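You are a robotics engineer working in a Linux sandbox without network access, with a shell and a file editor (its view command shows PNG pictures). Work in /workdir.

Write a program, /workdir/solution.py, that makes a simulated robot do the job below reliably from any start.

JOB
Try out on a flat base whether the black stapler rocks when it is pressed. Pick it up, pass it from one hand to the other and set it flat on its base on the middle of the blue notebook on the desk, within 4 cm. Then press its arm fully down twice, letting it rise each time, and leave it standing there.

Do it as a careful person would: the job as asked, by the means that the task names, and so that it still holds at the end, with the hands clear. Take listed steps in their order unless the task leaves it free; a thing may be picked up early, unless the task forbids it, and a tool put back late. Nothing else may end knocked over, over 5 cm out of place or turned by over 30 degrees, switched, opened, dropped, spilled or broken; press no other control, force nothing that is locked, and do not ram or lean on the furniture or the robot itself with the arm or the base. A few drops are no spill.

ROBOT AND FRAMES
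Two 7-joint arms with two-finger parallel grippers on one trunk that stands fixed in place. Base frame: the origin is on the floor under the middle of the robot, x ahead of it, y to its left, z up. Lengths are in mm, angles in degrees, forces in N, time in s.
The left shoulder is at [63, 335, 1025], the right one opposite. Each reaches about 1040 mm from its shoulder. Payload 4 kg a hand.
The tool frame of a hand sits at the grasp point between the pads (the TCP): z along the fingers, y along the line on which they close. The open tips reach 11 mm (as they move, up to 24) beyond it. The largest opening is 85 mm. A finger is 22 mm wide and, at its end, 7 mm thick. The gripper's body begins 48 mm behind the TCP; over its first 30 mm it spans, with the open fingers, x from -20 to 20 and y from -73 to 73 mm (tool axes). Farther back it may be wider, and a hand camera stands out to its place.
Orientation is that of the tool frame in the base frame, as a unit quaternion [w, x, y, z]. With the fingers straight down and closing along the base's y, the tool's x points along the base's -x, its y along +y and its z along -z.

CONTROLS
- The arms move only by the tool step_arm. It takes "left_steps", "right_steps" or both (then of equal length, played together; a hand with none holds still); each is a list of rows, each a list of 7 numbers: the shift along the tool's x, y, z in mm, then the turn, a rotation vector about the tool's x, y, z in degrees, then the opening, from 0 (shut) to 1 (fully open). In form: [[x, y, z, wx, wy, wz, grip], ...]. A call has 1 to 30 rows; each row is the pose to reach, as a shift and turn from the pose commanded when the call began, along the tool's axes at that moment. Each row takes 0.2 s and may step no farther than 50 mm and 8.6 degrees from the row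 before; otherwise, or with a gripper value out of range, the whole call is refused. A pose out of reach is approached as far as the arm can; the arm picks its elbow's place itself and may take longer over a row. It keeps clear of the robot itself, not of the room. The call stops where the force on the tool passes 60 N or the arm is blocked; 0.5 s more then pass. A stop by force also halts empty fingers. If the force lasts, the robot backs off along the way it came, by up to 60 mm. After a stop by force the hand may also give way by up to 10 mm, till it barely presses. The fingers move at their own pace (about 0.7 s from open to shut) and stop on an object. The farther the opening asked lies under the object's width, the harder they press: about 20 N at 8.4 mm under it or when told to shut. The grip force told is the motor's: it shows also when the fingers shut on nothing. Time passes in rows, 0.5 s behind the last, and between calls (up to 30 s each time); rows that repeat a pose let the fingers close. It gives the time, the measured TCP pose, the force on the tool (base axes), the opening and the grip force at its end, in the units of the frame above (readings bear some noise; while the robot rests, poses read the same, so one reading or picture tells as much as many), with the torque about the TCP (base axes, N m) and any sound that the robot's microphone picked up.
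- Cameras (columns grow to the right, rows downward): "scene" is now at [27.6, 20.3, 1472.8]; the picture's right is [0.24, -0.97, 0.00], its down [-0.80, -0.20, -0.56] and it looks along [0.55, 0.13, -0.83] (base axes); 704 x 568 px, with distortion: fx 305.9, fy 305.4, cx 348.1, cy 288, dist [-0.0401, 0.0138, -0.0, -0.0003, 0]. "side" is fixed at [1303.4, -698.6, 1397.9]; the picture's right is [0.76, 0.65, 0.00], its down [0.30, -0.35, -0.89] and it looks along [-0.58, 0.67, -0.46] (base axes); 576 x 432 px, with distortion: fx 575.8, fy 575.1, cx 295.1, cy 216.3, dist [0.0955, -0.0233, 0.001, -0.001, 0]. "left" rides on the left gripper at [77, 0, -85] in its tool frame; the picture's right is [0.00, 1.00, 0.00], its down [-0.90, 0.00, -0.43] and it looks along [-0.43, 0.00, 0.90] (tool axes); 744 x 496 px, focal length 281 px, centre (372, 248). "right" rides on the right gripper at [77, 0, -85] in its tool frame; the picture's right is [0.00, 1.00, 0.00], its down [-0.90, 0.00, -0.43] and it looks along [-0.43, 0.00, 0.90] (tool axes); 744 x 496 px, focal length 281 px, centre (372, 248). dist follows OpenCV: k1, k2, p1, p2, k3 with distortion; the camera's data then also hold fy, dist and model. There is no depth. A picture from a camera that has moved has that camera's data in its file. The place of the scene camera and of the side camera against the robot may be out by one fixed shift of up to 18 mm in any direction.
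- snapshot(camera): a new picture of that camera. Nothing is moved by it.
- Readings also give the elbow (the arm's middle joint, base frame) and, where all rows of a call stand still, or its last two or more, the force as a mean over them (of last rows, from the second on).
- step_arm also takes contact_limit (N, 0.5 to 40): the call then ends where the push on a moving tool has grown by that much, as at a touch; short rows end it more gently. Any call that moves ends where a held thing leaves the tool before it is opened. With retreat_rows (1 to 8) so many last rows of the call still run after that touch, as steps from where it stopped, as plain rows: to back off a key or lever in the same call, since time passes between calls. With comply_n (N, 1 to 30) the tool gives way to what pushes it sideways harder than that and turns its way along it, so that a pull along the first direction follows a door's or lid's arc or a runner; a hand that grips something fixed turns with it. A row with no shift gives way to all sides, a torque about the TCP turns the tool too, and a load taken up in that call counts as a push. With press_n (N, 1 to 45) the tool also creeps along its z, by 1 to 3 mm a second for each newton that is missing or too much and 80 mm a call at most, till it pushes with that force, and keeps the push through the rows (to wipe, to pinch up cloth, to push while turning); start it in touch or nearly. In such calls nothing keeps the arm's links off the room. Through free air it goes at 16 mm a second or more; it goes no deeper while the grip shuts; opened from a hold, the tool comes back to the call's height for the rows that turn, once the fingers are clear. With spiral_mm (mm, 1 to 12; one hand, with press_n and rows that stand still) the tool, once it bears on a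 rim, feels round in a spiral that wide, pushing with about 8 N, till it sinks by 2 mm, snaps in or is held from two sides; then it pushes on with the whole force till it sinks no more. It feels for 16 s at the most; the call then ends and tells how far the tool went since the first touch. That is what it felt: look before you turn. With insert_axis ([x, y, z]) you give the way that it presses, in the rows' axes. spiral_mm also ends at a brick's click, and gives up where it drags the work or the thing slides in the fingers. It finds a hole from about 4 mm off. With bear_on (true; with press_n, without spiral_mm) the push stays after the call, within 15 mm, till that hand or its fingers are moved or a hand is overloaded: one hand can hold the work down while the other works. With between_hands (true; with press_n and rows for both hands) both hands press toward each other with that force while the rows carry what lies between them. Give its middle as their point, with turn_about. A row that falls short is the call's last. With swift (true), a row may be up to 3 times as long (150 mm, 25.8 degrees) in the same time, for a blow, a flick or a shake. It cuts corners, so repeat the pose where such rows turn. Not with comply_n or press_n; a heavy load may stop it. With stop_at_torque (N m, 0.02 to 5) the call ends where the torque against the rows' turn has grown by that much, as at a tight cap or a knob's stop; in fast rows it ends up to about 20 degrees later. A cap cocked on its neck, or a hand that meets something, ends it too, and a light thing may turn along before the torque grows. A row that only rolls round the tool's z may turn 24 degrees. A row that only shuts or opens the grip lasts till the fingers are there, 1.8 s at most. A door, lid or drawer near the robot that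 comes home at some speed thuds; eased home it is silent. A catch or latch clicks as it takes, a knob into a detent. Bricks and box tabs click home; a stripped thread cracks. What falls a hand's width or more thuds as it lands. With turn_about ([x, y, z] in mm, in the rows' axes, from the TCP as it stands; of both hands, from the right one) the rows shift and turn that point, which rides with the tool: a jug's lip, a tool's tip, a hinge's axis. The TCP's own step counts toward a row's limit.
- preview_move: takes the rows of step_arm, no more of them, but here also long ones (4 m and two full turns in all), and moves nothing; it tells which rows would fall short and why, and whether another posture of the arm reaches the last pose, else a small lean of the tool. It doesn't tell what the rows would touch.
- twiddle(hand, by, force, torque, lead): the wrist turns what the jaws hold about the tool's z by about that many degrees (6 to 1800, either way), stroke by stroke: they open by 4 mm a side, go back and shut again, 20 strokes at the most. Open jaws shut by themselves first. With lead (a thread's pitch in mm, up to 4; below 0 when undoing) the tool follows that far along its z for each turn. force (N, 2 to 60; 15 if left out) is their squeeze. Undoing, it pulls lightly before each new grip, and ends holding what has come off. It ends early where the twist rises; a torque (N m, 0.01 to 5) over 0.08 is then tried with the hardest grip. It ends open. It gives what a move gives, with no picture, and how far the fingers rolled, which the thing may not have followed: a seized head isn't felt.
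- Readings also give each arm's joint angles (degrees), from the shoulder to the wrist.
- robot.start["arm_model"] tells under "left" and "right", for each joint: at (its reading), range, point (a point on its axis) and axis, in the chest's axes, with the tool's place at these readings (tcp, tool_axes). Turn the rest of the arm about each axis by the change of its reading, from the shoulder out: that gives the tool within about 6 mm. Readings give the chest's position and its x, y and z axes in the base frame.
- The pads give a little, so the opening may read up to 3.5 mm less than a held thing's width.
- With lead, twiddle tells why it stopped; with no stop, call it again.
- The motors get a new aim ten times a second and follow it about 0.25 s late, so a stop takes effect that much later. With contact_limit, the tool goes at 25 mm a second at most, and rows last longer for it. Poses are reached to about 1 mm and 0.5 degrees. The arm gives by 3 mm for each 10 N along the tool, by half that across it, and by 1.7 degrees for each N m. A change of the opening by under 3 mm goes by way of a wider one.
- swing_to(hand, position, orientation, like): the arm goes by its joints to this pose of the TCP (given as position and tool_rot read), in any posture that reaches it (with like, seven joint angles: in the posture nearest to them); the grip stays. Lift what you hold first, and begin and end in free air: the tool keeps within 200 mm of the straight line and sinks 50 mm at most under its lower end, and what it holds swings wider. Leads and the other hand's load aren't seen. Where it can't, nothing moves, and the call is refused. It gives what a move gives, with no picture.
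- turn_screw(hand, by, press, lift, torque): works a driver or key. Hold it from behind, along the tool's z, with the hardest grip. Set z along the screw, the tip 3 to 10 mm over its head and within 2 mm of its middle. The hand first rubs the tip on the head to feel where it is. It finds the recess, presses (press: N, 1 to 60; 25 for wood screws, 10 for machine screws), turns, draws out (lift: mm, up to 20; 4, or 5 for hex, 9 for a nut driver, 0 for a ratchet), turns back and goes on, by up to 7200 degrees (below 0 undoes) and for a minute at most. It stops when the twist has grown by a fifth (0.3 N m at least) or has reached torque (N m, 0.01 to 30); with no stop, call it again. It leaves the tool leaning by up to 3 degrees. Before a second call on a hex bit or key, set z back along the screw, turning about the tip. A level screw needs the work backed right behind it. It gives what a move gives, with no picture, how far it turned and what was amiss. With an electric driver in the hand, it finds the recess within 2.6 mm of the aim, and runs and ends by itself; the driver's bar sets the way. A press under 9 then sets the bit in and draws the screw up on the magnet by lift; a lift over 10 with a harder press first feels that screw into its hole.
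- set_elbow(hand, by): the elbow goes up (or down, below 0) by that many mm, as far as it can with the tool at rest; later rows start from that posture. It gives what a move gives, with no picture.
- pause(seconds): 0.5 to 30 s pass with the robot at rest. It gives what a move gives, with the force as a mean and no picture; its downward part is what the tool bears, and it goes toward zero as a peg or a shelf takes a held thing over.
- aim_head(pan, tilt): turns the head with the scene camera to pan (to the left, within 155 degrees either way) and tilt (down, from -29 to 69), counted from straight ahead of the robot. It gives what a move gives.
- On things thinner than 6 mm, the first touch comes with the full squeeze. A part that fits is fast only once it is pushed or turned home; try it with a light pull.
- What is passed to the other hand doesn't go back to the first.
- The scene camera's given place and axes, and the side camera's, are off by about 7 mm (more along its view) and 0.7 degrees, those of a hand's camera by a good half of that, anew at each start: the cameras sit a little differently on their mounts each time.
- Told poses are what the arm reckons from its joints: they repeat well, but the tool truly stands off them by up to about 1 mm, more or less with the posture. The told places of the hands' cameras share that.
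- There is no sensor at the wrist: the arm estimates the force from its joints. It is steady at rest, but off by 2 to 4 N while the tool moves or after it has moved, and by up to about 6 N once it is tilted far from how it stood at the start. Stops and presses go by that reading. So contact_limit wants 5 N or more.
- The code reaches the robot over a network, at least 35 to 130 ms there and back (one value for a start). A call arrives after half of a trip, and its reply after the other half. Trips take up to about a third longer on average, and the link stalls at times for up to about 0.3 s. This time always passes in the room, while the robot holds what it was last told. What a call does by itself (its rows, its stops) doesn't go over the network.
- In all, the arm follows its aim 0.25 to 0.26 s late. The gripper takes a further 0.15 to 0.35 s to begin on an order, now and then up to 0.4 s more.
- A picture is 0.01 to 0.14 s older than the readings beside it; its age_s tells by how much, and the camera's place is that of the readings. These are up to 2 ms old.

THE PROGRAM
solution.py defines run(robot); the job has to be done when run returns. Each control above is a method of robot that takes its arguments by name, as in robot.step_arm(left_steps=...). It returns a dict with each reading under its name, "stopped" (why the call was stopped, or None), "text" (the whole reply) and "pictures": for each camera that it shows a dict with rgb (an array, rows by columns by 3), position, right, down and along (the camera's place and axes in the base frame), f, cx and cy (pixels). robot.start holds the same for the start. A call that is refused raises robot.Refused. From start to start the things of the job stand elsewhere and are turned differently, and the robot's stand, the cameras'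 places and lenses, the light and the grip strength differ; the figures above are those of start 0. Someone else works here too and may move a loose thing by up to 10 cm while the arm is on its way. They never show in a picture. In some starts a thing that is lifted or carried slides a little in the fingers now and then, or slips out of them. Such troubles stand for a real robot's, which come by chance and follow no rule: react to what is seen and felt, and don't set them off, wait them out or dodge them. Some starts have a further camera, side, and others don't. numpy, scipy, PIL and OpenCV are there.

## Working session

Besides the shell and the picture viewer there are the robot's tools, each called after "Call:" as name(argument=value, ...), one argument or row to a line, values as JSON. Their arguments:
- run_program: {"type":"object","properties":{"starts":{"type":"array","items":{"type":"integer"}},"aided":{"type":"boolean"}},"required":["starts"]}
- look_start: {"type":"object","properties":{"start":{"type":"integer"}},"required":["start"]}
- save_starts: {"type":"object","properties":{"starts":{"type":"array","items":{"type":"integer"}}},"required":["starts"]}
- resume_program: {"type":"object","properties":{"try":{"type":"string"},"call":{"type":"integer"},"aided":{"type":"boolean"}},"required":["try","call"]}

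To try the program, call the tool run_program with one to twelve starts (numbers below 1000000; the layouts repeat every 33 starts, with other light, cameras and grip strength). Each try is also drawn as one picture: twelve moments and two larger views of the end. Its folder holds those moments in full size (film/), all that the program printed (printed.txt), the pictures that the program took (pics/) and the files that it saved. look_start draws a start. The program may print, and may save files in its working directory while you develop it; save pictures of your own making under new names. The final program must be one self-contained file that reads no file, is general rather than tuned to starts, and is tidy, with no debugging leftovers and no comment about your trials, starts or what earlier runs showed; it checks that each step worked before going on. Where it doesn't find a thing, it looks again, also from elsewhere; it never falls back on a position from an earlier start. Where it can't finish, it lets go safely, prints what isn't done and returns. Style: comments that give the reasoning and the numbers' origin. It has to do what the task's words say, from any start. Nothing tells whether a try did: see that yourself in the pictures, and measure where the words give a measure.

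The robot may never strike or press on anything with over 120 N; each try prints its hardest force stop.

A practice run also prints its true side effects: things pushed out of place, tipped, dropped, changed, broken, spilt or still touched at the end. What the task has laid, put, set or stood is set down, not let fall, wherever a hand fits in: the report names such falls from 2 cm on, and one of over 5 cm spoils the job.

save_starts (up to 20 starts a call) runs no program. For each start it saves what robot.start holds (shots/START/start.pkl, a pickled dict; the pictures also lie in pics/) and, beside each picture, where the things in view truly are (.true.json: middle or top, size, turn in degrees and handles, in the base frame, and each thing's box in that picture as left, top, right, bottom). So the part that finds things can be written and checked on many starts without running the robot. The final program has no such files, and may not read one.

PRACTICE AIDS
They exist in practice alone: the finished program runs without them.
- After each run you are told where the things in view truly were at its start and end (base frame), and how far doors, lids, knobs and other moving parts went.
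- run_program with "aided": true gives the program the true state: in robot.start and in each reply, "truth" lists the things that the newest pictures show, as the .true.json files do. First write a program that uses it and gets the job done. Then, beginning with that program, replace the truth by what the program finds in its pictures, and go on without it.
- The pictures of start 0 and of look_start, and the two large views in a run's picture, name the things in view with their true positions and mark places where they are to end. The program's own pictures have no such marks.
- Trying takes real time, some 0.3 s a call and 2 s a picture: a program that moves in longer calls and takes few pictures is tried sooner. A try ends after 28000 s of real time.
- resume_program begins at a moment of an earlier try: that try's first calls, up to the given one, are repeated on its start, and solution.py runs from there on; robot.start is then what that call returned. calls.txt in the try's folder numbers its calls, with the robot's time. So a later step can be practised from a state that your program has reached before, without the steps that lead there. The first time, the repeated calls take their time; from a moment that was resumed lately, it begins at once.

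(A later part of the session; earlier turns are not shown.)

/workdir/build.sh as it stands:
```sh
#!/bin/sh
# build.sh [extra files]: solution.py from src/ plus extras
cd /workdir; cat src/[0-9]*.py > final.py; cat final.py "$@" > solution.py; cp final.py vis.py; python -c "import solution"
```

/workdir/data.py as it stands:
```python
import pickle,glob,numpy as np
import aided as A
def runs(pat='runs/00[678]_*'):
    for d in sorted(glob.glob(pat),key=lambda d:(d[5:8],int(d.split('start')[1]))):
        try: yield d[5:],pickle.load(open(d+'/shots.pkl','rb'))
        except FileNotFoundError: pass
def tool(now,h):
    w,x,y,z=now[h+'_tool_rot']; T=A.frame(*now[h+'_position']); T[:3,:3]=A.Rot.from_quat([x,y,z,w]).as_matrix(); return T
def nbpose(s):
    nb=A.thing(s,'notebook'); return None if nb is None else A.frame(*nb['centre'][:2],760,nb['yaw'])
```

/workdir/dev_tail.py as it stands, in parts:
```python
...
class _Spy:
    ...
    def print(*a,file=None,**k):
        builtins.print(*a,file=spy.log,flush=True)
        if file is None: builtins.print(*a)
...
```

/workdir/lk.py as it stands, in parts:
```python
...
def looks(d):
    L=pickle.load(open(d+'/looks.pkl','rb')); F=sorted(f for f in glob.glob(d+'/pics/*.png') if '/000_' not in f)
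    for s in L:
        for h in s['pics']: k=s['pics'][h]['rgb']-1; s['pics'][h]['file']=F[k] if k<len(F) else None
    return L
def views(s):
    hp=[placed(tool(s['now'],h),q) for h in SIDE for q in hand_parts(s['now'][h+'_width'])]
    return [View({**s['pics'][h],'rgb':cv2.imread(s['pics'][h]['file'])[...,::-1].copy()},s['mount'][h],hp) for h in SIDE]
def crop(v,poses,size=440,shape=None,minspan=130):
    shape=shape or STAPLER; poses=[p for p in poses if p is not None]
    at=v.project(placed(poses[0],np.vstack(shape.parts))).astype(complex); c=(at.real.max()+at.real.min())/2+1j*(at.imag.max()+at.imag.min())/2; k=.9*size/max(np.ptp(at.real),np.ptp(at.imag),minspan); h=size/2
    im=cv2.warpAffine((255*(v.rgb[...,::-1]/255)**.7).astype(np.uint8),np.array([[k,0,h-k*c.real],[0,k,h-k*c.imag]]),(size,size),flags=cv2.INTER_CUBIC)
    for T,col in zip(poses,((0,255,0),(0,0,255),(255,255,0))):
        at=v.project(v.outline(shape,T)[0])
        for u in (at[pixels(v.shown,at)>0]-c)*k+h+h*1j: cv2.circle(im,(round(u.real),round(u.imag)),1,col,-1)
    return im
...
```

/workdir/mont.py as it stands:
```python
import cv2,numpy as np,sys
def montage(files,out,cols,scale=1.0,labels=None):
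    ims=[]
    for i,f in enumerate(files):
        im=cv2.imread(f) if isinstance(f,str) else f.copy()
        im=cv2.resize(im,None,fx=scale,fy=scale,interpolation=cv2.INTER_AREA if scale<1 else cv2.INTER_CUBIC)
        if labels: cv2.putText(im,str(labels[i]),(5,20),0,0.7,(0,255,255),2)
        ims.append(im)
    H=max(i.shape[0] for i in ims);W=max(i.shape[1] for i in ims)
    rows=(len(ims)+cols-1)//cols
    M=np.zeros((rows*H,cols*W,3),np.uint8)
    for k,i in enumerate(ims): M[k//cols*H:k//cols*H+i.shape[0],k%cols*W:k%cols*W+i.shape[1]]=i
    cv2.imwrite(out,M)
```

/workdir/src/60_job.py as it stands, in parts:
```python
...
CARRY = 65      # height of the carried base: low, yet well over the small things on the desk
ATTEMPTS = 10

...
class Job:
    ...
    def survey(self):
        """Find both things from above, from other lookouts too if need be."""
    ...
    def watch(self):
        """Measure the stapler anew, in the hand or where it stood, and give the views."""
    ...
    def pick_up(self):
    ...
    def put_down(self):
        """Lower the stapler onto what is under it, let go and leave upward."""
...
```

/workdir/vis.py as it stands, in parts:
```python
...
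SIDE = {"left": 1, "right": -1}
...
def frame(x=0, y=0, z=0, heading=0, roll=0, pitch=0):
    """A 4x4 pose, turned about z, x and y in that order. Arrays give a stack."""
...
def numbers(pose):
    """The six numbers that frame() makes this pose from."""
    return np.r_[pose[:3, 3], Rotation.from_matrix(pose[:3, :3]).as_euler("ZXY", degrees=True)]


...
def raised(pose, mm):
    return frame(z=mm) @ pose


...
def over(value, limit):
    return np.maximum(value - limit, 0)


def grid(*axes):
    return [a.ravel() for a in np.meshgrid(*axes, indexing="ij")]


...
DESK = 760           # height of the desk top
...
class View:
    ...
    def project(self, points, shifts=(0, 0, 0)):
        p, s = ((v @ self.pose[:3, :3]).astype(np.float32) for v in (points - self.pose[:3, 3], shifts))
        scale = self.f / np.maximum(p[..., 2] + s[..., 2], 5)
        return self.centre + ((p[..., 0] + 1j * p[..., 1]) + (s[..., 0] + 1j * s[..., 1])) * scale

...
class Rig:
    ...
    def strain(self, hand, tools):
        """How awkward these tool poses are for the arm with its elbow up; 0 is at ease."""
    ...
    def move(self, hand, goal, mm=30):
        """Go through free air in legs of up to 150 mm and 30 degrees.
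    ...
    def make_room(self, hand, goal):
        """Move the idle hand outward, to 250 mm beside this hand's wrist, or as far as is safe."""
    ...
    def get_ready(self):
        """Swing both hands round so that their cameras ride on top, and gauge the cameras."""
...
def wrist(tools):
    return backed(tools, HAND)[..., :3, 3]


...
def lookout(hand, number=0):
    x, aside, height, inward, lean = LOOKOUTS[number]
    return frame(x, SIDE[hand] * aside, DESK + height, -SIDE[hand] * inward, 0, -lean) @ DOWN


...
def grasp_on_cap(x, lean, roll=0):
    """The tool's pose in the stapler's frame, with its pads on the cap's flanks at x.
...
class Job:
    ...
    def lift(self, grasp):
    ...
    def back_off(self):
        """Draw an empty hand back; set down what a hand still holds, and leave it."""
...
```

```bash
cd /workdir && for s in 329 246; do echo "#### $s"; grep -a -B7 -A0 "Setback" runs/021_start$s/log.txt | cut -c1-260 | sed -e 's/| j [^|]*| e [-0-9]* [-0-9]* [-0-9]*//' ; grep -a find_stapler runs/021_start$s/log.txt; done; tail -5 runs/021_start230/log.txt
```

```text
#### 329
   follow 0.58 [925.1, -70.8, 760.1, 172.8, 0.3, 0.0] d [-1.7, -4.0, 0.6, -0.1, 0.2, 0.0]
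40 step_ l 844 -60 837 -7 0 -50 | F -1 -1 0 w 75.1   
   follow 0.60 [925.0, -70.9, 760.4, 172.7, 0.3, 0.2] d [0.1, 0.2, 0.2, -0.0, 0.1, 0.2]
44 step_ l 889 -66 798 -7 0 -50 | F -1 -1 0 w 75.1   
   follow 0.58 [926.5, -70.6, 760.3, 172.7, 0.3, 0.2] d [-1.4, -0.5, -0.0, 0.0, -0.0, -0.0]
47 step_ l 889 -66 798 -7 0 -50 | F -1 0 1 w 35.1   
49 step_ l 889 -66 862 -7 0 -50 | F -1 -1 1 w 0.0  stopped in row 7 (left hand): the held thing left the tool; the commanded pose is now the measured one 
Setback: the stapler slipped out of the fingers.
--
84 step_ l 885 -68 798 -7 -1 -50 | F -2 -1 0 w 75.1   
   follow 0.59 [923.2, -72.0, 760.4, 172.6, 0.4, 0.1] d [-1.8, -0.5, 0.1, -0.1, -0.0, -0.1]
87 step_ l 885 -68 797 -8 0 -50 | F 0 -1 1 w 34.8   
89 step_ l 885 -68 862 -8 0 -50 | F 1 -2 1 w 36.5   
   follow 0.24 [916.7, -72.5, 813.1, 172.4, 0.3, -4.2] d [6.5, 1.1, -12.9, -0.1, -0.2, -4.3]
== hand_over
90 step_ l 885 -67 862 -7 0 -50 | F 0 -2 1 w 0.0  stopped in row 1 (left hand): the held thing left the tool; the commanded pose is now the measured one 
Setback: the stapler slipped out of the fingers.
--
   follow 0.56 [893.9, -78.1, 760.0, 173.8, 0.2, -0.1] d [-1.6, -3.1, 0.5, -0.2, 0.2, -0.0]
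123 step_ l 816 -69 840 -6 0 -45 | F 0 1 1 w 74.8   
   follow 0.60 [894.0, -78.1, 760.7, 173.9, 0.3, 0.0] d [-0.1, -0.0, 0.7, 0.1, 0.1, 0.1]
127 step_ l 858 -74 799 -6 0 -45 | F -2 0 2 w 74.8   
   follow 0.60 [895.6, -77.7, 760.6, 173.8, 0.3, -0.0] d [-1.6, -0.6, -0.1, -0.1, -0.0, -0.0]
129 step_ l 858 -74 799 -6 0 -45 | F 0 1 0 w 34.8   
132 step_ l 858 -75 863 -6 0 -45 | F 0 -2 0 w 0.0  stopped in row 7 (left hand): the held thing left the tool; the commanded pose is now the measured one 
Setback: the stapler slipped out of the fingers.
--
   follow 0.60 [890.3, -78.7, 760.9, 174.2, 0.4, -0.1] d [-1.0, -0.3, 0.2, -0.0, -0.0, -0.1]
170 step_ l 854 -74 799 -6 0 -45 | F -2 0 0 w 34.8   
172 step_ l 854 -74 863 -6 0 -45 | F 0 0 -2 w 34.8   
   follow 0.50 [889.0, -78.8, 825.4, 174.3, 0.6, 0.6] d [1.5, -0.0, 0.6, 0.0, 0.2, 0.9]
== hand_over
175 step_ l 836 -55 862 -34 5 -45 | F -2 -1 -2 w 34.8   
177 step_ l 821 -36 863 -59 10 -44 | F 0 -1 1 w 0.0  stopped in row 5 (left hand): the held thing left the tool; the commanded pose is now the measured one 
Setback: the stapler slipped out of the fingers.
   find_stapler [922.9, -74.5, 759.6, 172.9, 0.1, -0.0]
   find_stapler [919.0, -75.4, 759.6, 172.7, 0.1, 0.0]
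   find_stapler [892.0, -81.0, 759.5, 174.1, 0.0, -0.0]
   find_stapler [887.0, -82.0, 759.4, 174.5, 0.1, -0.0]
   find_stapler [864.3, -74.9, 759.5, 143.3, 0.0, 0.1]
   find_stapler [847.0, -368.2, 772.4, 25.3, -0.3, 0.6]
#### 246
   follow 0.44 [805.2, 247.3, 758.7, -119.6, 0.0, -0.3] d [-2.7, 0.4, -0.3, 0.7, 0.0, 0.0]
39 step_ l 768 184 842 61 0 -40 | F -3 -2 3 w 75.2   
   follow 0.53 [807.0, 247.2, 758.4, -120.1, 2.5, 4.0] d [-0.8, 1.6, -0.3, -0.5, 2.5, 4.3]
43 step_ l 786 214 794 60 -2 -44 | F 0 -2 3 w 75.2   
   follow 0.53 [806.6, 246.0, 760.7, -120.1, 2.5, 0.8] d [1.1, 0.4, 2.4, 0.0, 0.0, -3.2]
46 step_ l 786 214 794 60 -2 -44 | F -2 -1 2 w 35.0   
48 step_ l 787 214 858 60 -2 -44 | F -2 -1 2 w 0.0   
Setback: the stapler slipped out of the fingers.
--
   follow 0.43 [799.2, 231.2, 759.0, -119.2, -0.0, -0.2] d [-3.3, 0.7, -0.1, 0.6, 0.0, 0.1]
74 step_ l 763 166 843 60 0 -40 | F -2 -1 4 w 75.2   
   follow 0.52 [801.7, 231.2, 758.4, -120.1, 3.4, 3.6] d [-1.2, 2.2, -0.6, -0.9, 3.4, 3.8]
78 step_ l 781 199 793 60 -3 -43 | F -2 1 3 w 75.2   
   follow 0.54 [800.2, 230.6, 760.9, -119.7, 1.6, -0.3] d [1.1, -0.9, 2.7, 0.3, -1.8, -3.8]
81 step_ l 781 199 794 60 -3 -43 | F -2 0 5 w 35.0   
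83 step_ l 781 198 858 60 -3 -43 | F -1 1 3 w 0.0   
Setback: the stapler slipped out of the fingers.
--
116 step_ l 779 185 795 64 -6 -43 | F -2 0 4 w 35.0   
118 step_ l 779 185 857 64 -6 -43 | F -1 1 -2 w 35.0   
   follow 0.47 [798.6, 214.2, 823.9, -116.4, 6.3, 2.7] d [-0.6, 4.1, 1.4, 0.0, 5.8, 2.5]
== hand_over
121 step_ l 780 163 858 38 -3 -43 | F -1 2 0 w 35.0   
122 step_ l 784 142 858 13 -1 -42 | F 1 0 -1 w 35.0   
124 step_ l 785 123 859 -13 2 -42 | F 0 0 2 w 22.0   
Setback: the stapler slipped out of the fingers.
   find_stapler [803.5, 245.2, 759.0, -120.4, 0.0, -0.4]
   find_stapler [797.0, 228.7, 759.1, -119.8, -0.0, -0.3]
   find_stapler [793.6, 214.8, 759.1, -116.7, -0.1, -0.3]
   find_stapler [831.7, 114.2, 759.0, 167.2, 0.0, -0.2]
   find_stapler [926.9, -123.6, 771.7, 55.3, -0.1, 0.6]
   find_notebook [847.2, -356.0, 759.8, 26.9, -0.2, 0.2]
   follow 0.59 [857.1, -366.7, 772.1, 25.4, -0.3, 0.3] d [0.4, -0.6, -0.3, -0.1, -0.0, 0.1]
   find_stapler [857.1, -366.7, 772.1, 25.4, -0.3, 0.3]
Done: the stapler stands 15 mm from the notebook's middle, and wasn't seen to rock when pressed.
elbow 459 low scores [0.49, 0.5, 0.51]
```

```bash
cd /workdir && cat > t8.py <<'E'
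from lk import *
import re
for r in sorted(glob.glob('runs/01[128]_*')+glob.glob('runs/02*')):
    try: L=pickle.load(open(r+'/looks.pkl','rb'))
    except Exception: continue
    t=open(r+'/log.txt').read().split('\n')
    ev=[]
    for s in L:
        if s.get('held'):
            d=numbers(inv(s['expected'])@s['found'][1])
            if norm(d[[0,2]])>4.5: ev.append('%ds:(%.0f,%.0f,p%.0f)'%(s['now']['time'],d[0],d[2],d[5]))
    sl=[]
    tag=''
    for i,l in enumerate(t):
        if l.startswith('=='): tag=l[3:7]
        if 'slipped' in l: sl.append(t[i-1].split()[0]+tag+'-'+t[i-1].split()[2])
    g=max(s['now'][h+'_gripper_force'] for s in L for h in SIDE)
    if ev or sl: print(r[5:],'grip',g,'slips',sl,'slides',*ev)
    else: print(r[-3:],g,end='; ')
E
python3 t8.py
```

```text
100 28.4; 101 42.6; 102 39.1; 103 35.2; 104 29.4; 105 37.9; 106 20.2; 107 32.4; 124 21.5; 125 31.2; 126 37.5; 127 31.4; 128 26.3; 012_start130 grip 26.2 slips [] slides 84s:(5,-3,p1)
134 34.8; 138 44.2; 012_start145 grip 20.1 slips ['47pick-l'] slides 117s:(-10,-5,p14)
012_start146 grip 42.6 slips ['77hand-l'] slides
154 37.5; 012_start156 grip 41.1 slips ['53hand-l'] slides
207 0.2; 018_start208 grip 23.3 slips [] slides 47s:(-7,-4,p9)
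209 31.1; 210 31.2; 213 23.0; 214 39.5; 215 29.2; 018_start216 grip 27.2 slips ['52hand-l'] slides
217 23.9; 018_start218 grip 23.1 slips [] slides 84s:(-7,-2,p10)
219 22.0; 229 27.9; 020_start207 grip 28.9 slips ['47pick-l'] slides
221 40.2; 228 35.2; 230 0.2; 231 40.1; 234 29.5; 235 42.0; 236 32.2; 238 35.3; 020_start239 grip 41.2 slips ['48hand-l'] slides
240 25.9; 273 27.3; 230 28.2; 021_start246 grip 29.1 slips ['48pick-l', '83pick-l', '124hand-l'] slides
249 44.1; 255 22.8; 021_start263 grip 41.0 slips ['62hand-r'] slides
021_start272 grip 37.2 slips ['48hand-l'] slides
296 25.0; 305 25.1; 306 24.1; 021_start329 grip 30.5 slips ['49pick-l', '90hand-l', '132pick-l', '177hand-l'] slides 88s:(7,-13,p-4) 218s:(2,-27,p-1)
338 43.8; 021_start362 grip 43.5 slips [] slides 90s:(1,-5,p-1)
```

```bash
cd /workdir && awk '/^209 |^21[0-9] /{f=1} f{print}' runs/021_start329/log.txt | head -32 | cut -c1-200 | sed -e 's/| j [^|]*| e [-0-9]* [-0-9]* [-0-9]*//'; cat > t9.py <<'E'
from lk import *
L=looks('runs/021_start329')
idx=[i for i,s in enumerate(L) if s.get('held') and round(s['now']['time']) in (88,89,217,218)]
print(idx)
ims=[];lab=[]
for i in idx:
    s=L[i]; print(s['pics']['left']['file'])
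    if s['pics']['right']['file'] is None: continue
    for v in views(s): ims.append(crop(v,[s['found'][1],s['expected']],560)); lab.append(str(i))
montage(ims,'viz/m.png',2,1,lab)
E
python3 t9.py
```

```text
210 step_ l 808 -26 844 -37 0 -40 | F -1 -2 0 w 74.8   
   follow 0.62 [867.0, -72.8, 759.8, 143.2, 0.5, -0.0] d [-1.1, 0.8, -0.1, 0.1, 0.0, -0.1]
214 step_ l 838 -51 797 -37 0 -40 | F 0 -1 1 w 74.8   
   follow 0.66 [867.0, -72.1, 760.3, 143.2, 0.4, -0.1] d [0.4, -0.5, 0.5, -0.0, -0.0, -0.0]
216 step_ l 838 -51 797 -37 -1 -40 | F -2 -1 3 w 34.8   
218 step_ l 837 -51 861 -37 -1 -40 | F -2 -1 -2 w 35.1   
   follow 0.64 [864.1, -71.9, 796.5, 142.6, -0.1, -0.8] d [2.0, 0.7, -27.3, -0.6, -0.5, -0.6]
== hand_over
221 step_ l 816 -34 874 -63 7 -40 | F -1 0 -2 w 35.1   
223 step_ l 795 -16 888 -89 14 -41 | F -2 0 0 w 35.1   
225 step_ r 575 -227 1041 38 -5 -42 | F -2 -4 0 w 75.1   
226 step_ r 681 -194 983 64 -10 -47 | F -1 -2 0 w 75.1   
228 step_ r 784 -162 924 90 -15 -52 | F -2 -3 1 w 75.1   
   follow 0.62 [812.1, -49.3, 827.3, 90.5, -15.1, 0.4] d [0.1, -0.4, 0.2, 0.2, -0.2, 0.6]
230 step_ r 791 -138 908 90 -15 -52 | F -1 -2 1 w 75.1   
   follow 0.62 [812.4, -49.7, 826.9, 90.5, -15.2, 0.1] d [-0.4, -0.2, 0.2, 0.0, -0.2, -0.3]
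233 step_ r 801 -92 872 91 -15 -52 | F -1 -1 0 w 75.1   
   follow 0.61 [812.4, -50.7, 827.1, 90.5, -15.2, 0.2] d [-1.0, -0.0, 0.2, -0.2, 0.0, 0.1]
236 step_ r 801 -92 872 91 -15 -52 | F 0 -1 0 w 35.7   
237 step_ l 796 -15 888 -89 14 -41 | F -2 -1 2 w 74.8   
238 step_ l 783 31 940 -89 14 -41 | F -1 -1 2 w 74.8   
   follow 0.58 [812.0, -51.4, 826.3, 90.5, -15.3, 0.1] d [-0.8, 0.1, -0.4, 0.0, -0.2, -0.1]
241 step_ l 678 108 993 -63 10 -40 | F -1 0 1 w 74.8   
243 set_e l 678 107 993 -63 9 -40 | F -1 0 2 w 74.8   
244 step_ l 574 184 1047 -38 5 -39 | F -2 2 1 w 74.8   
246 step_ l 469 260 1100 -12 0 -38 | F 0 -1 2 w 74.8   
== set_on_notebook
247 step_ r 803 -189 862 69 -10 -52 | F 1 -1 0 w 35.7   
249 step_ r 805 -285 853 47 -5 -52 | F -1 -3 -1 w 35.7   
251 step_ r 808 -383 844 25 0 -52 | F 0 -2 -2 w 35.7   
   follow 0.56 [844.7, -366.0, 797.1, 24.8, 0.1, 1.3] d [0.0, -0.9, -0.5, -0.0, 0.1, 1.3]
   find_notebook [848.2, -365.8, 758.4, 26.8, 0.2, 0.2]
[8, 22]
runs/021_start329/pics/060_left.png
runs/021_start329/pics/153_left.png
```

View /workdir/viz/m.png

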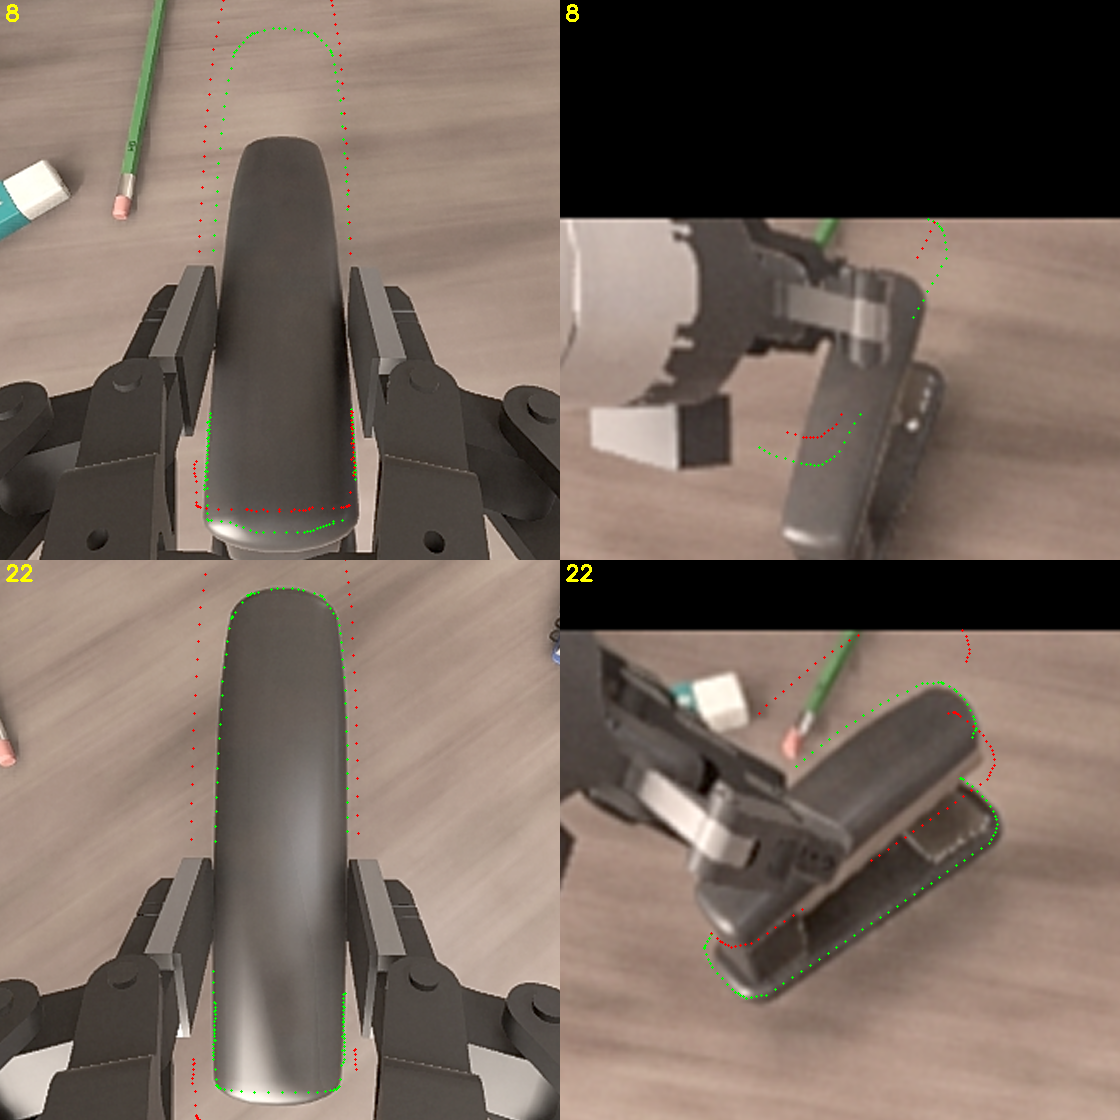

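```bash
cd /workdir && cat hook_tip.py | head -30; cat > t10.py <<'E'
from lk import *
ims=[];lab=[]
for r in ('020_start231','012_start154','021_start255','018_start210'):
    s=looks('runs/'+r)[0]; v=views(s)[1]; im=v.rgb[...,::-1].copy()
    for x in (600,700,800):
        for y in (-100,-200,-300):
            u=v.project(np.array([[x,y,760.]]))[0]; cv2.circle(im,(round(u.real),round(u.imag)),3,(0,0,255),-1); cv2.putText(im,'%d,%d'%(x,y),(round(u.real)-25,round(u.imag)-5),0,.35,(0,0,255))
    ims.append(im[:330]); lab.append(r)
montage(ims,'viz/m.png',2,1,lab)
E
python3 t10.py
```

```text
def _hook(spy):
    todo=['before','after']
    def tip(j):
        h=j.rig.carrier; r=j.rig; nb=j.notebook
        E=[nb@frame(*p) for p in ((79,0,0,90),(-79,0,0,90),(0,107,0,0),(0,-107,0,0))]
        e=max(E,key=lambda e:unit((e-nb)[:3,3])@([-.9,.5,0] if nb[0,3]>j.front+200 else [0,1,0]))
        c=frame(e[0,3],e[1,3],DESK+65,numbers(e)[3]+np.array([0,180]))@j.grasp
        g=c[np.argmin(r.strain(h,c))]
        r.move(h,g,20); r.carrier=None; r.grip(h,60); raise Setback('TEST '+todo.pop(0))
    h0,n0=Job.hand_over,Job.set_on_notebook
    def ho(j):
        if todo[:1]==['before']:
            if j.notebook[1,3]>-130: tip(j)
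            todo.pop(0)
        return h0(j)
    def son(j):
        if todo[:1]==['after']: tip(j)
        return n0(j)
    Job.hand_over,Job.set_on_notebook=ho,son
```

View /workdir/viz/m.png

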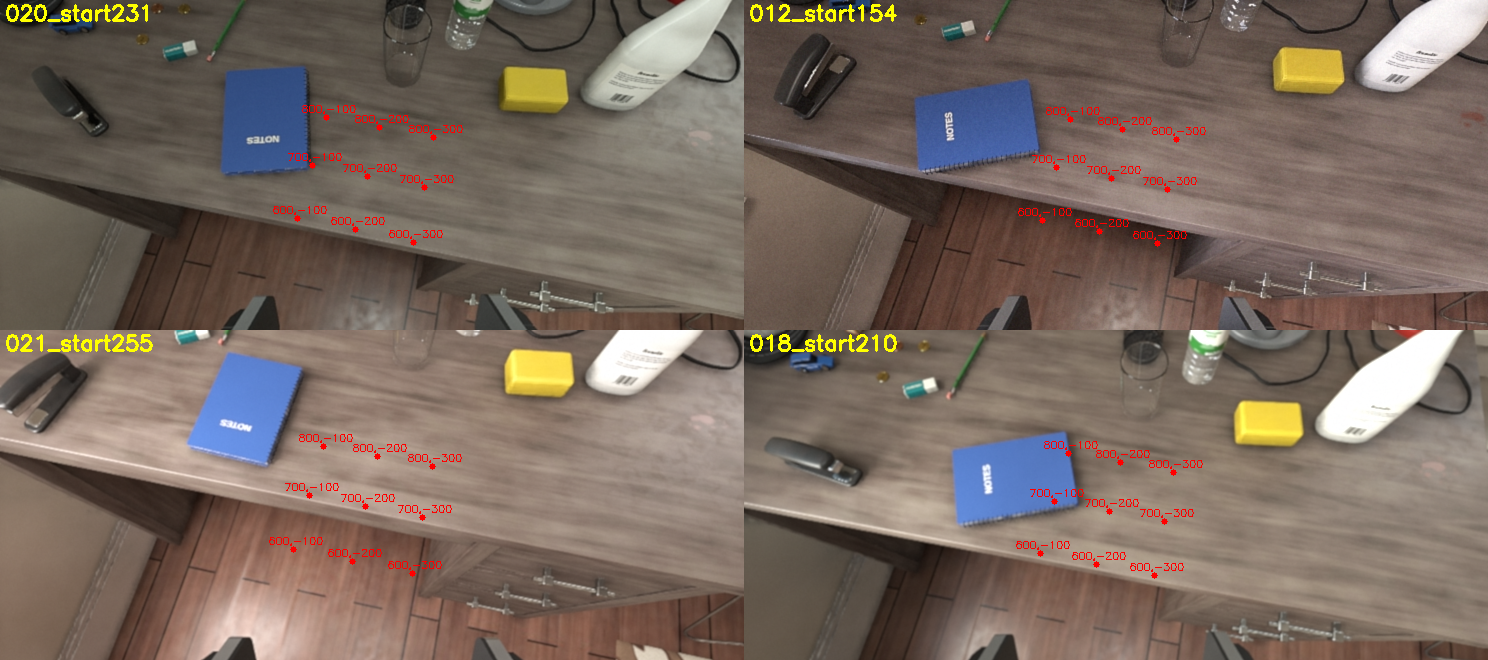

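```bash
cd /workdir && sed -i 's/^ATTEMPTS = 10/ATTEMPTS = 15   # slips may come several in a row/' src/60_job.py && cat > hook_park.py <<'E'

def _hook(spy):
    j=Job(spy); r=j.rig; r.get_ready(); j.survey()
    far=j.stapler[0,3]>900
    j.hand='right' if far else 'left'
    j.pick_up()
    if far: g=frame(1018,-110,DESK+25,177)@j.grasp
    else:
        c=frame(j.notebook[0,3],j.notebook[1,3]-240,DESK+25,np.arange(0,360,15))@j.grasp
        g=c[np.argmin(r.strain(j.hand,c)+3*np.random.rand(len(c))+over(wrist(c)[:,0],j.front+80))]
        r.make_room(j.hand,g); r.move(j.hand,raised(g,50),20)
    r.move(j.hand,g,20); j.watch(); j.put_down()
    for h in SIDE: r.move(h,lookout(h))
    print('PARKED',numbers(j.stapler).round())
    spy.start={**spy.start,**{k:v for k,v in r.now.items()}}
E
./build.sh dev_tail.py hook_park.py
```

```text
(no output)
```

Call:
run_program(
  starts=[231,154,255,210,230,296,362],
)

```text
start 231: the program ran to its end; ended at 197 s after 132 calls; force stops 0; side effects: none; picture: runs/022_start231/film.png
truly, at the start (base frame, mm): stapler middle [727.0, 353.0, 776.0], turned 57.0 degrees; notebook middle [773.0, 1.0, 766.0], turned 106.0 degrees; stapler arm middle [728.0, 354.0, 801.0], turned to -0.0 degrees (shut 0.0, open 9.0)
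truly, at the end (base frame, mm): stapler middle [773.0, 2.0, 789.0], turned 120.0 degrees; notebook middle [773.0, 1.0, 766.0], turned 106.0 degrees; stapler arm middle [772.0, 4.0, 814.0], turned to -0.0 degrees (shut 0.0, open 9.0)
truly, parts that move: stapler arm turns from 0 (shut) to 9 (open) degrees: -0 at the start, -0 to 9 on the way, -0 at the end; front wheel turns from 0 (shut) to 360 (open) degrees: 0 at the start, 0 to 0 on the way, 0 at the end; rear wheel turns from 0 (shut) to 360 (open) degrees: 0 at the start, 0 to 0 on the way, 0 at the end
PARKED [ 766. -236.  761.  -30.    0.    1.]
Done: the stapler stands 5 mm from the notebook's middle, and wasn't seen to rock when pressed.
elbow 534 low scores [0.52, 0.53, 0.54]

start 154: the program ran to its end; ended at 187 s after 125 calls; force stops 0; side effects: none; picture: runs/022_start154/film.png
truly, at the start (base frame, mm): stapler middle [763.0, 368.0, 776.0], turned 165.0 degrees; notebook middle [739.0, 60.0, 766.0], turned 23.0 degrees; stapler arm middle [762.0, 368.0, 801.0], turned to -0.0 degrees (shut 0.0, open 9.0)
truly, at the end (base frame, mm): stapler middle [744.0, 58.0, 789.0], turned 119.0 degrees; notebook middle [739.0, 60.0, 766.0], turned 23.0 degrees; stapler arm middle [744.0, 59.0, 814.0], turned to -0.0 degrees (shut 0.0, open 9.0)
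truly, parts that move: stapler arm turns from 0 (shut) to 9 (open) degrees: -0 at the start, -0 to 9 on the way, -0 at the end; rear wheel turns from 0 (shut) to 360 (open) degrees: 0 at the start, 0 to 0 on the way, 0 at the end; front wheel turns from 0 (shut) to 360 (open) degrees: 0 at the start, 0 to 0 on the way, 0 at the end
PARKED [ 742. -178.  762.  105.    0.   -1.]
Done: the stapler stands 8 mm from the notebook's middle, and wasn't seen to rock when pressed.
elbow 389 low scores [0.47, 0.48, 0.52]

start 255: the program ran to its end; ended at 196 s after 129 calls; force stops 0; side effects: none; picture: runs/022_start255/film.png
truly, at the start (base frame, mm): stapler middle [787.0, 408.0, 776.0], turned -12.0 degrees; notebook middle [844.0, 50.0, 766.0], turned 88.0 degrees; stapler arm middle [788.0, 408.0, 801.0], turned to -0.0 degrees (shut 0.0, open 9.0)
truly, at the end (base frame, mm): stapler middle [846.0, 50.0, 789.0], turned 121.0 degrees; notebook middle [844.0, 50.0, 766.0], turned 88.0 degrees; stapler arm middle [845.0, 51.0, 814.0], turned to -0.0 degrees (shut 0.0, open 9.0)
truly, parts that move: stapler arm turns from 0 (shut) to 9 (open) degrees: -0 at the start, -0 to 9 on the way, -0 at the end; rear wheel turns from 0 (shut) to 360 (open) degrees: 0 at the start, 0 to 0 on the way, 0 at the end; front wheel turns from 0 (shut) to 360 (open) degrees: 0 at the start, 0 to 0 on the way, 0 at the end
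PARKED [ 843. -187.  763.  -45.   -0.    2.]
Done: the stapler stands 4 mm from the notebook's middle, and wasn't seen to rock when pressed.
elbow 426 low scores [0.51, 0.51, 0.51]

start 210: the program ran to its end; ended at 208 s after 130 calls; force stops 0; side effects: none; picture: runs/022_start210/film.png
truly, at the start (base frame, mm): stapler middle [684.0, 328.0, 776.0], turned 82.0 degrees; notebook middle [726.0, -25.0, 766.0], turned 22.0 degrees; stapler arm middle [684.0, 329.0, 801.0], turned to -0.0 degrees (shut 0.0, open 9.0); toy car middle [900.0, 440.0, 773.0], turned -70.0 degrees; rear wheel middle [893.0, 460.0, 766.0], turned to 0.0 degrees (shut 0.0, open 360.0); front wheel middle [907.0, 420.0, 766.0], turned to 0.0 degrees (shut 0.0, open 360.0); coin middle [900.0, 300.0, 761.0], turned -90.0 degrees; eraser middle [885.0, 210.0, 766.0], turned -60.0 degrees
truly, at the end (base frame, mm): stapler middle [730.0, -25.0, 789.0], turned 120.0 degrees; notebook middle [726.0, -25.0, 766.0], turned 22.0 degrees; stapler arm middle [729.0, -23.0, 814.0], turned to -0.0 degrees (shut 0.0, open 9.0)
truly, parts that move: stapler arm turns from 0 (shut) to 9 (open) degrees: -0 at the start, -0 to 9 on the way, -0 at the end; rear wheel turns from 0 (shut) to 360 (open) degrees: 0 at the start, 0 to 0 on the way, 0 at the end; front wheel turns from 0 (shut) to 360 (open) degrees: 0 at the start, 0 to 0 on the way, 0 at the end
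PARKED [ 728. -261.  762.  -45.    1.   -1.]
Done: the stapler stands 1 mm from the notebook's middle, and wasn't seen to rock when pressed.
elbow 424 low scores [0.44, 0.46, 0.48]

start 230: the program crashed; ended at 52 s after 27 calls; force stops 0; side effects: stapler arm is still touched; picture: runs/022_start230/film.png
truly, at the start (base frame, mm): stapler middle [926.0, -71.0, 776.0], turned 173.0 degrees; notebook middle [851.0, -363.0, 766.0], turned -153.0 degrees; stapler arm middle [925.0, -71.0, 801.0], turned to -0.0 degrees (shut 0.0, open 9.0)
truly, at the end (base frame, mm): stapler middle [1007.0, -107.0, 800.0], turned 177.0 degrees; notebook middle [851.0, -363.0, 766.0], turned -153.0 degrees; stapler arm middle [1006.0, -107.0, 825.0], turned to -0.0 degrees (shut 0.0, open 9.0); pencil middle [1060.0, -10.0, 764.0], turned -8.0 degrees; eraser middle [985.0, 60.0, 766.0], turned -60.0 degrees; coin middle [1090.0, 95.0, 761.0], turned -90.0 degrees; coin middle [1000.0, 150.0, 761.0], turned -90.0 degrees; tumbler middle [1030.0, -370.0, 806.0], turned -90.0 degrees; coin middle [1080.0, 150.0, 761.0], turned -90.0 degrees; money tin middle [1210.0, 80.0, 805.0], turned -90.0 degrees; pen pot middle [1170.0, -350.0, 809.0], turned -90.0 degrees; front wheel middle [1007.0, 270.0, 766.0], turned to 0.0 degrees (shut 0.0, open 360.0); letter block middle [1110.0, 250.0, 777.0], turned -102.0 degrees; letter block middle [1200.0, 210.0, 777.0], turned -68.0 degrees; water bottle middle [1130.0, -470.0, 866.0], turned -90.0 degrees; toy car middle [1000.0, 290.0, 773.0], turned -70.0 degrees
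truly, parts that move: stapler arm turns from 0 (shut) to 9 (open) degrees: -0 at the start, -0 to -0 on the way, -0 at the end; front wheel turns from 0 (shut) to 360 (open) degrees: 0 at the start, 0 to 0 on the way, 0 at the end; rear wheel turns from 0 (shut) to 360 (open) degrees: 0 at the start, 0 to 0 on the way, 0 at the end
Traceback (most recent call last):
  File "solution.py", line 943, in run
    if '_hook' in globals(): _hook(spy)
                             ~~~~~^^^^^
  File "solution.py", line 958, in _hook
    r.move(j.hand,g,20); j.watch(); j.put_down()
    ~~~~~~^^^^^^^^^^^^^
  File "solution.py", line 486, in move
    raise Setback(f"the {hand} arm fell short of its goal")
<run_path>.Setback: the right arm fell short of its goal

start 296: the program crashed; ended at 51 s after 27 calls; force stops 0; side effects: stapler arm is still touched; picture: runs/022_start296/film.png
truly, at the start (base frame, mm): stapler middle [926.0, -71.0, 776.0], turned 173.0 degrees; notebook middle [851.0, -363.0, 766.0], turned -153.0 degrees; stapler arm middle [925.0, -71.0, 801.0], turned to -0.0 degrees (shut 0.0, open 9.0)
truly, at the end (base frame, mm): stapler middle [978.0, -94.0, 817.0], turned 175.0 degrees; notebook middle [851.0, -363.0, 766.0], turned -153.0 degrees; stapler arm middle [976.0, -94.0, 842.0], turned to -0.0 degrees (shut 0.0, open 9.0); pencil middle [1060.0, -10.0, 764.0], turned -8.0 degrees; eraser middle [985.0, 60.0, 766.0], turned -60.0 degrees; coin middle [1090.0, 95.0, 761.0], turned -90.0 degrees; coin middle [1000.0, 150.0, 761.0], turned -90.0 degrees; coin middle [1080.0, 150.0, 761.0], turned -90.0 degrees; tumbler middle [1030.0, -370.0, 806.0], turned -90.0 degrees; money tin middle [1210.0, 80.0, 805.0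], turned -90.0 degrees; pen pot middle [1170.0, -350.0, 809.0], turned -90.0 degrees; front wheel middle [1007.0, 270.0, 766.0], turned to 0.0 degrees (shut 0.0, open 360.0); letter block middle [1110.0, 250.0, 777.0], turned -102.0 degrees; toy car middle [1000.0, 290.0, 773.0], turned -70.0 degrees; letter block middle [1200.0, 210.0, 777.0], turned -68.0 degrees; rear wheel middle [993.0, 310.0, 766.0], turned to 0.0 degrees (shut 0.0, open 360.0)
truly, parts that move: stapler arm turns from 0 (shut) to 9 (open) degrees: -0 at the start, -0 to -0 on the way, -0 at the end; front wheel turns from 0 (shut) to 360 (open) degrees: 0 at the start, 0 to 0 on the way, 0 at the end; rear wheel turns from 0 (shut) to 360 (open) degrees: 0 at the start, 0 to 0 on the way, 0 at the end
Traceback (most recent call last):
  File "solution.py", line 943, in run
    if '_hook' in globals(): _hook(spy)
                             ~~~~~^^^^^
  File "solution.py", line 958, in _hook
    r.move(j.hand,g,20); j.watch(); j.put_down()
    ~~~~~~^^^^^^^^^^^^^
  File "solution.py", line 486, in move
    raise Setback(f"the {hand} arm fell short of its goal")
<run_path>.Setback: the right arm fell short of its goal

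start 362: the program crashed; ended at 53 s after 27 calls; force stops 0; side effects: stapler arm is still touched; picture: runs/022_start362/film.png
truly, at the start (base frame, mm): stapler middle [926.0, -71.0, 776.0], turned 173.0 degrees; notebook middle [851.0, -363.0, 766.0], turned -153.0 degrees; stapler arm middle [925.0, -71.0, 801.0], turned to -0.0 degrees (shut 0.0, open 9.0)
truly, at the end (base frame, mm): stapler middle [974.0, -92.0, 819.0], turned 175.0 degrees; notebook middle [851.0, -363.0, 766.0], turned -153.0 degrees; stapler arm middle [973.0, -92.0, 844.0], turned to -0.0 degrees (shut 0.0, open 9.0); pencil middle [1060.0, -10.0, 764.0], turned -8.0 degrees; eraser middle [985.0, 60.0, 766.0], turned -60.0 degrees; coin middle [1090.0, 95.0, 761.0], turned -90.0 degrees; coin middle [1000.0, 150.0, 761.0], turned -90.0 degrees; coin middle [1080.0, 150.0, 761.0], turned -90.0 degrees; tumbler middle [1030.0, -370.0, 806.0], turned -90.0 degrees; money tin middle [1210.0, 80.0, 805.0], turned -90.0 degrees; pen pot middle [1170.0, -350.0, 809.0], turned -90.0 degrees; front wheel middle [1007.0, 270.0, 766.0], turned to 0.0 degrees (shut 0.0, open 360.0); letter block middle [1110.0, 250.0, 777.0], turned -102.0 degrees; toy car middle [1000.0, 290.0, 773.0], turned -70.0 degrees; letter block middle [1200.0, 210.0, 777.0], turned -68.0 degrees; rear wheel middle [993.0, 310.0, 766.0], turned to 0.0 degrees (shut 0.0, open 360.0)
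truly, parts that move: stapler arm turns from 0 (shut) to 9 (open) degrees: -0 at the start, -0 to -0 on the way, -0 at the end; front wheel turns from 0 (shut) to 360 (open) degrees: 0 at the start, 0 to 0 on the way, 0 at the end; rear wheel turns from 0 (shut) to 360 (open) degrees: 0 at the start, 0 to 0 on the way, 0 at the end
Traceback (most recent call last):
  File "solution.py", line 943, in run
    if '_hook' in globals(): _hook(spy)
                             ~~~~~^^^^^
  File "solution.py", line 958, in _hook
    r.move(j.hand,g,20); j.watch(); j.put_down()
    ~~~~~~^^^^^^^^^^^^^
  File "solution.py", line 486, in move
    raise Setback(f"the {hand} arm fell short of its goal")
<run_path>.Setback: the right arm fell short of its goal
```

```bash
cd /workdir && python3 - <<'E'
t=open('hook_park.py').read()
t=t.replace("    j.pick_up()\n","""    if far:
        G=grasp_on_cap(*grid([48],[58],range(-30,31,10)))
        for _ in range(4):
            try: j.lift(G[np.argmin(r.strain('right',frame(1018,-110,DESK,177)@G))]); break
            except Setback: j.back_off(); j.survey()
    else: j.pick_up()
""")
open('hook_park.py','w').write(t)
E
./build.sh dev_tail.py hook_park.py
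```

```text
(no output)
```

Call:
run_program(
  starts=[230,296,362],
)

```text
start 230: the program ran to its end; ended at 369 s after 187 calls; force stops 0; side effects: none; picture: runs/023_start230/film.png
truly, at the start (base frame, mm): stapler middle [926.0, -71.0, 776.0], turned 173.0 degrees; notebook middle [851.0, -363.0, 766.0], turned -153.0 degrees; stapler arm middle [925.0, -71.0, 801.0], turned to -0.0 degrees (shut 0.0, open 9.0)
truly, at the end (base frame, mm): stapler middle [967.0, -169.0, 776.0], turned -164.0 degrees; notebook middle [851.0, -363.0, 766.0], turned -153.0 degrees; stapler arm middle [966.0, -169.0, 801.0], turned to -0.0 degrees (shut 0.0, open 9.0)
truly, parts that move: stapler arm turns from 0 (shut) to 9 (open) degrees: -0 at the start, -0 to 3.7 on the way, -0 at the end; front wheel turns from 0 (shut) to 360 (open) degrees: 0 at the start, 0 to 0 on the way, 0 at the end; rear wheel turns from 0 (shut) to 360 (open) degrees: 0 at the start, 0 to 0 on the way, 0 at the end
PARKED [ 1.018e+03 -1.110e+02  7.610e+02  1.770e+02  1.000e+00  0.000e+00]
Setback: the stapler is no longer where it was.
Setback: the left arm was stopped: stopped in row 6 (left hand): the arm was blocked; the commanded pose is now the measured one.
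Setback: the left arm fell short of its goal.
Setback: the left arm fell short of its goal.
Setback: the left arm fell short of its goal.
Setback: the left arm was stopped: stopped in row 7 (left hand): the arm was blocked; the commanded pose is now the measured one.
Setback: the fingers got no hold of the stapler.
Setback: the stapler is beyond the left arm's reach.
Setback: the stapler is beyond the left arm's reach.
Setback: the stapler is beyond the left arm's reach.
Setback: the stapler is beyond the left arm's reach.
Setback: the stapler is beyond the left arm's reach.
Setback: the stapler is beyond the left arm's reach.
Setback: the stapler is beyond the left arm's reach.
Setback: the stapler is beyond the left arm's reach.
Not done: passing the stapler to the other hand, setting it on the middle of the notebook, pressing it twice.
elbow 404 low scores [0.16, 0.44, 0.45]

start 296: the program ran to its end; ended at 322 s after 150 calls; force stops 0; side effects: none; picture: runs/023_start296/film.png
truly, at the start (base frame, mm): stapler middle [926.0, -71.0, 776.0], turned 173.0 degrees; notebook middle [851.0, -363.0, 766.0], turned -153.0 degrees; stapler arm middle [925.0, -71.0, 801.0], turned to -0.0 degrees (shut 0.0, open 9.0)
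truly, at the end (base frame, mm): stapler middle [967.0, -174.0, 776.0], turned -166.0 degrees; notebook middle [851.0, -363.0, 766.0], turned -153.0 degrees; stapler arm middle [965.0, -174.0, 801.0], turned to -0.0 degrees (shut 0.0, open 9.0)
truly, parts that move: stapler arm turns from 0 (shut) to 9 (open) degrees: -0 at the start, -0 to 0.2 on the way, -0 at the end; front wheel turns from 0 (shut) to 360 (open) degrees: 0 at the start, 0 to 0 on the way, 0 at the end; rear wheel turns from 0 (shut) to 360 (open) degrees: 0 at the start, 0 to 0 on the way, 0 at the end
PARKED [1019. -110.  760.  177.   -0.    0.]
Setback: the stapler is no longer where it was.
Setback: the fingers got no hold of the stapler.
Setback: the stapler is beyond the left arm's reach.
Setback: the stapler is beyond the left arm's reach.
Setback: the stapler is beyond the left arm's reach.
Setback: the stapler is beyond the left arm's reach.
Setback: the stapler is beyond the left arm's reach.
Setback: the stapler is beyond the left arm's reach.
Setback: the stapler is beyond the left arm's reach.
Setback: the stapler is beyond the left arm's reach.
Setback: the stapler is beyond the left arm's reach.
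Setback: the stapler is beyond the left arm's reach.
Setback: the stapler is beyond the left arm's reach.
Setback: the stapler is beyond the left arm's reach.
Setback: the stapler is beyond the left arm's reach.
Not done: passing the stapler to the other hand, setting it on the middle of the notebook, pressing it twice.
elbow 422 low scores [0.05, 0.41, 0.44]

start 362: the program ran to its end; ended at 432 s after 228 calls; force stops 0; side effects: none; picture: runs/023_start362/film.png
truly, at the start (base frame, mm): stapler middle [926.0, -71.0, 776.0], turned 173.0 degrees; notebook middle [851.0, -363.0, 766.0], turned -153.0 degrees; stapler arm middle [925.0, -71.0, 801.0], turned to -0.0 degrees (shut 0.0, open 9.0)
truly, at the end (base frame, mm): stapler middle [1026.0, -119.0, 776.0], turned -180.0 degrees; notebook middle [851.0, -363.0, 766.0], turned -153.0 degrees; stapler arm middle [1025.0, -119.0, 801.0], turned to -0.0 degrees (shut 0.0, open 9.0)
truly, parts that move: stapler arm turns from 0 (shut) to 9 (open) degrees: -0 at the start, -0 to 1.2 on the way, -0 at the end; front wheel turns from 0 (shut) to 360 (open) degrees: 0 at the start, 0 to 0 on the way, 0 at the end; rear wheel turns from 0 (shut) to 360 (open) degrees: 0 at the start, 0 to 0 on the way, 0 at the end
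PARKED [1018. -110.  764.  177.    0.   -3.]
Setback: the fingers got no hold of the stapler.
Setback: the fingers got no hold of the stapler.
Setback: the fingers got no hold of the stapler.
Setback: the fingers got no hold of the stapler.
Setback: the stapler is beyond the left arm's reach.
Setback: the stapler is beyond the left arm's reach.
Setback: the stapler is beyond the left arm's reach.
Setback: the stapler is beyond the left arm's reach.
Setback: the stapler is beyond the left arm's reach.
Setback: the stapler is beyond the left arm's reach.
Setback: the stapler is beyond the left arm's reach.
Setback: the stapler is beyond the left arm's reach.
Setback: the stapler is beyond the left arm's reach.
Setback: the stapler is beyond the left arm's reach.
Setback: the stapler is beyond the left arm's reach.
Not done: passing the stapler to the other hand, setting it on the middle of the notebook, pressing it twice.
elbow 455 low scores [0.32, 0.32, 0.32]
```

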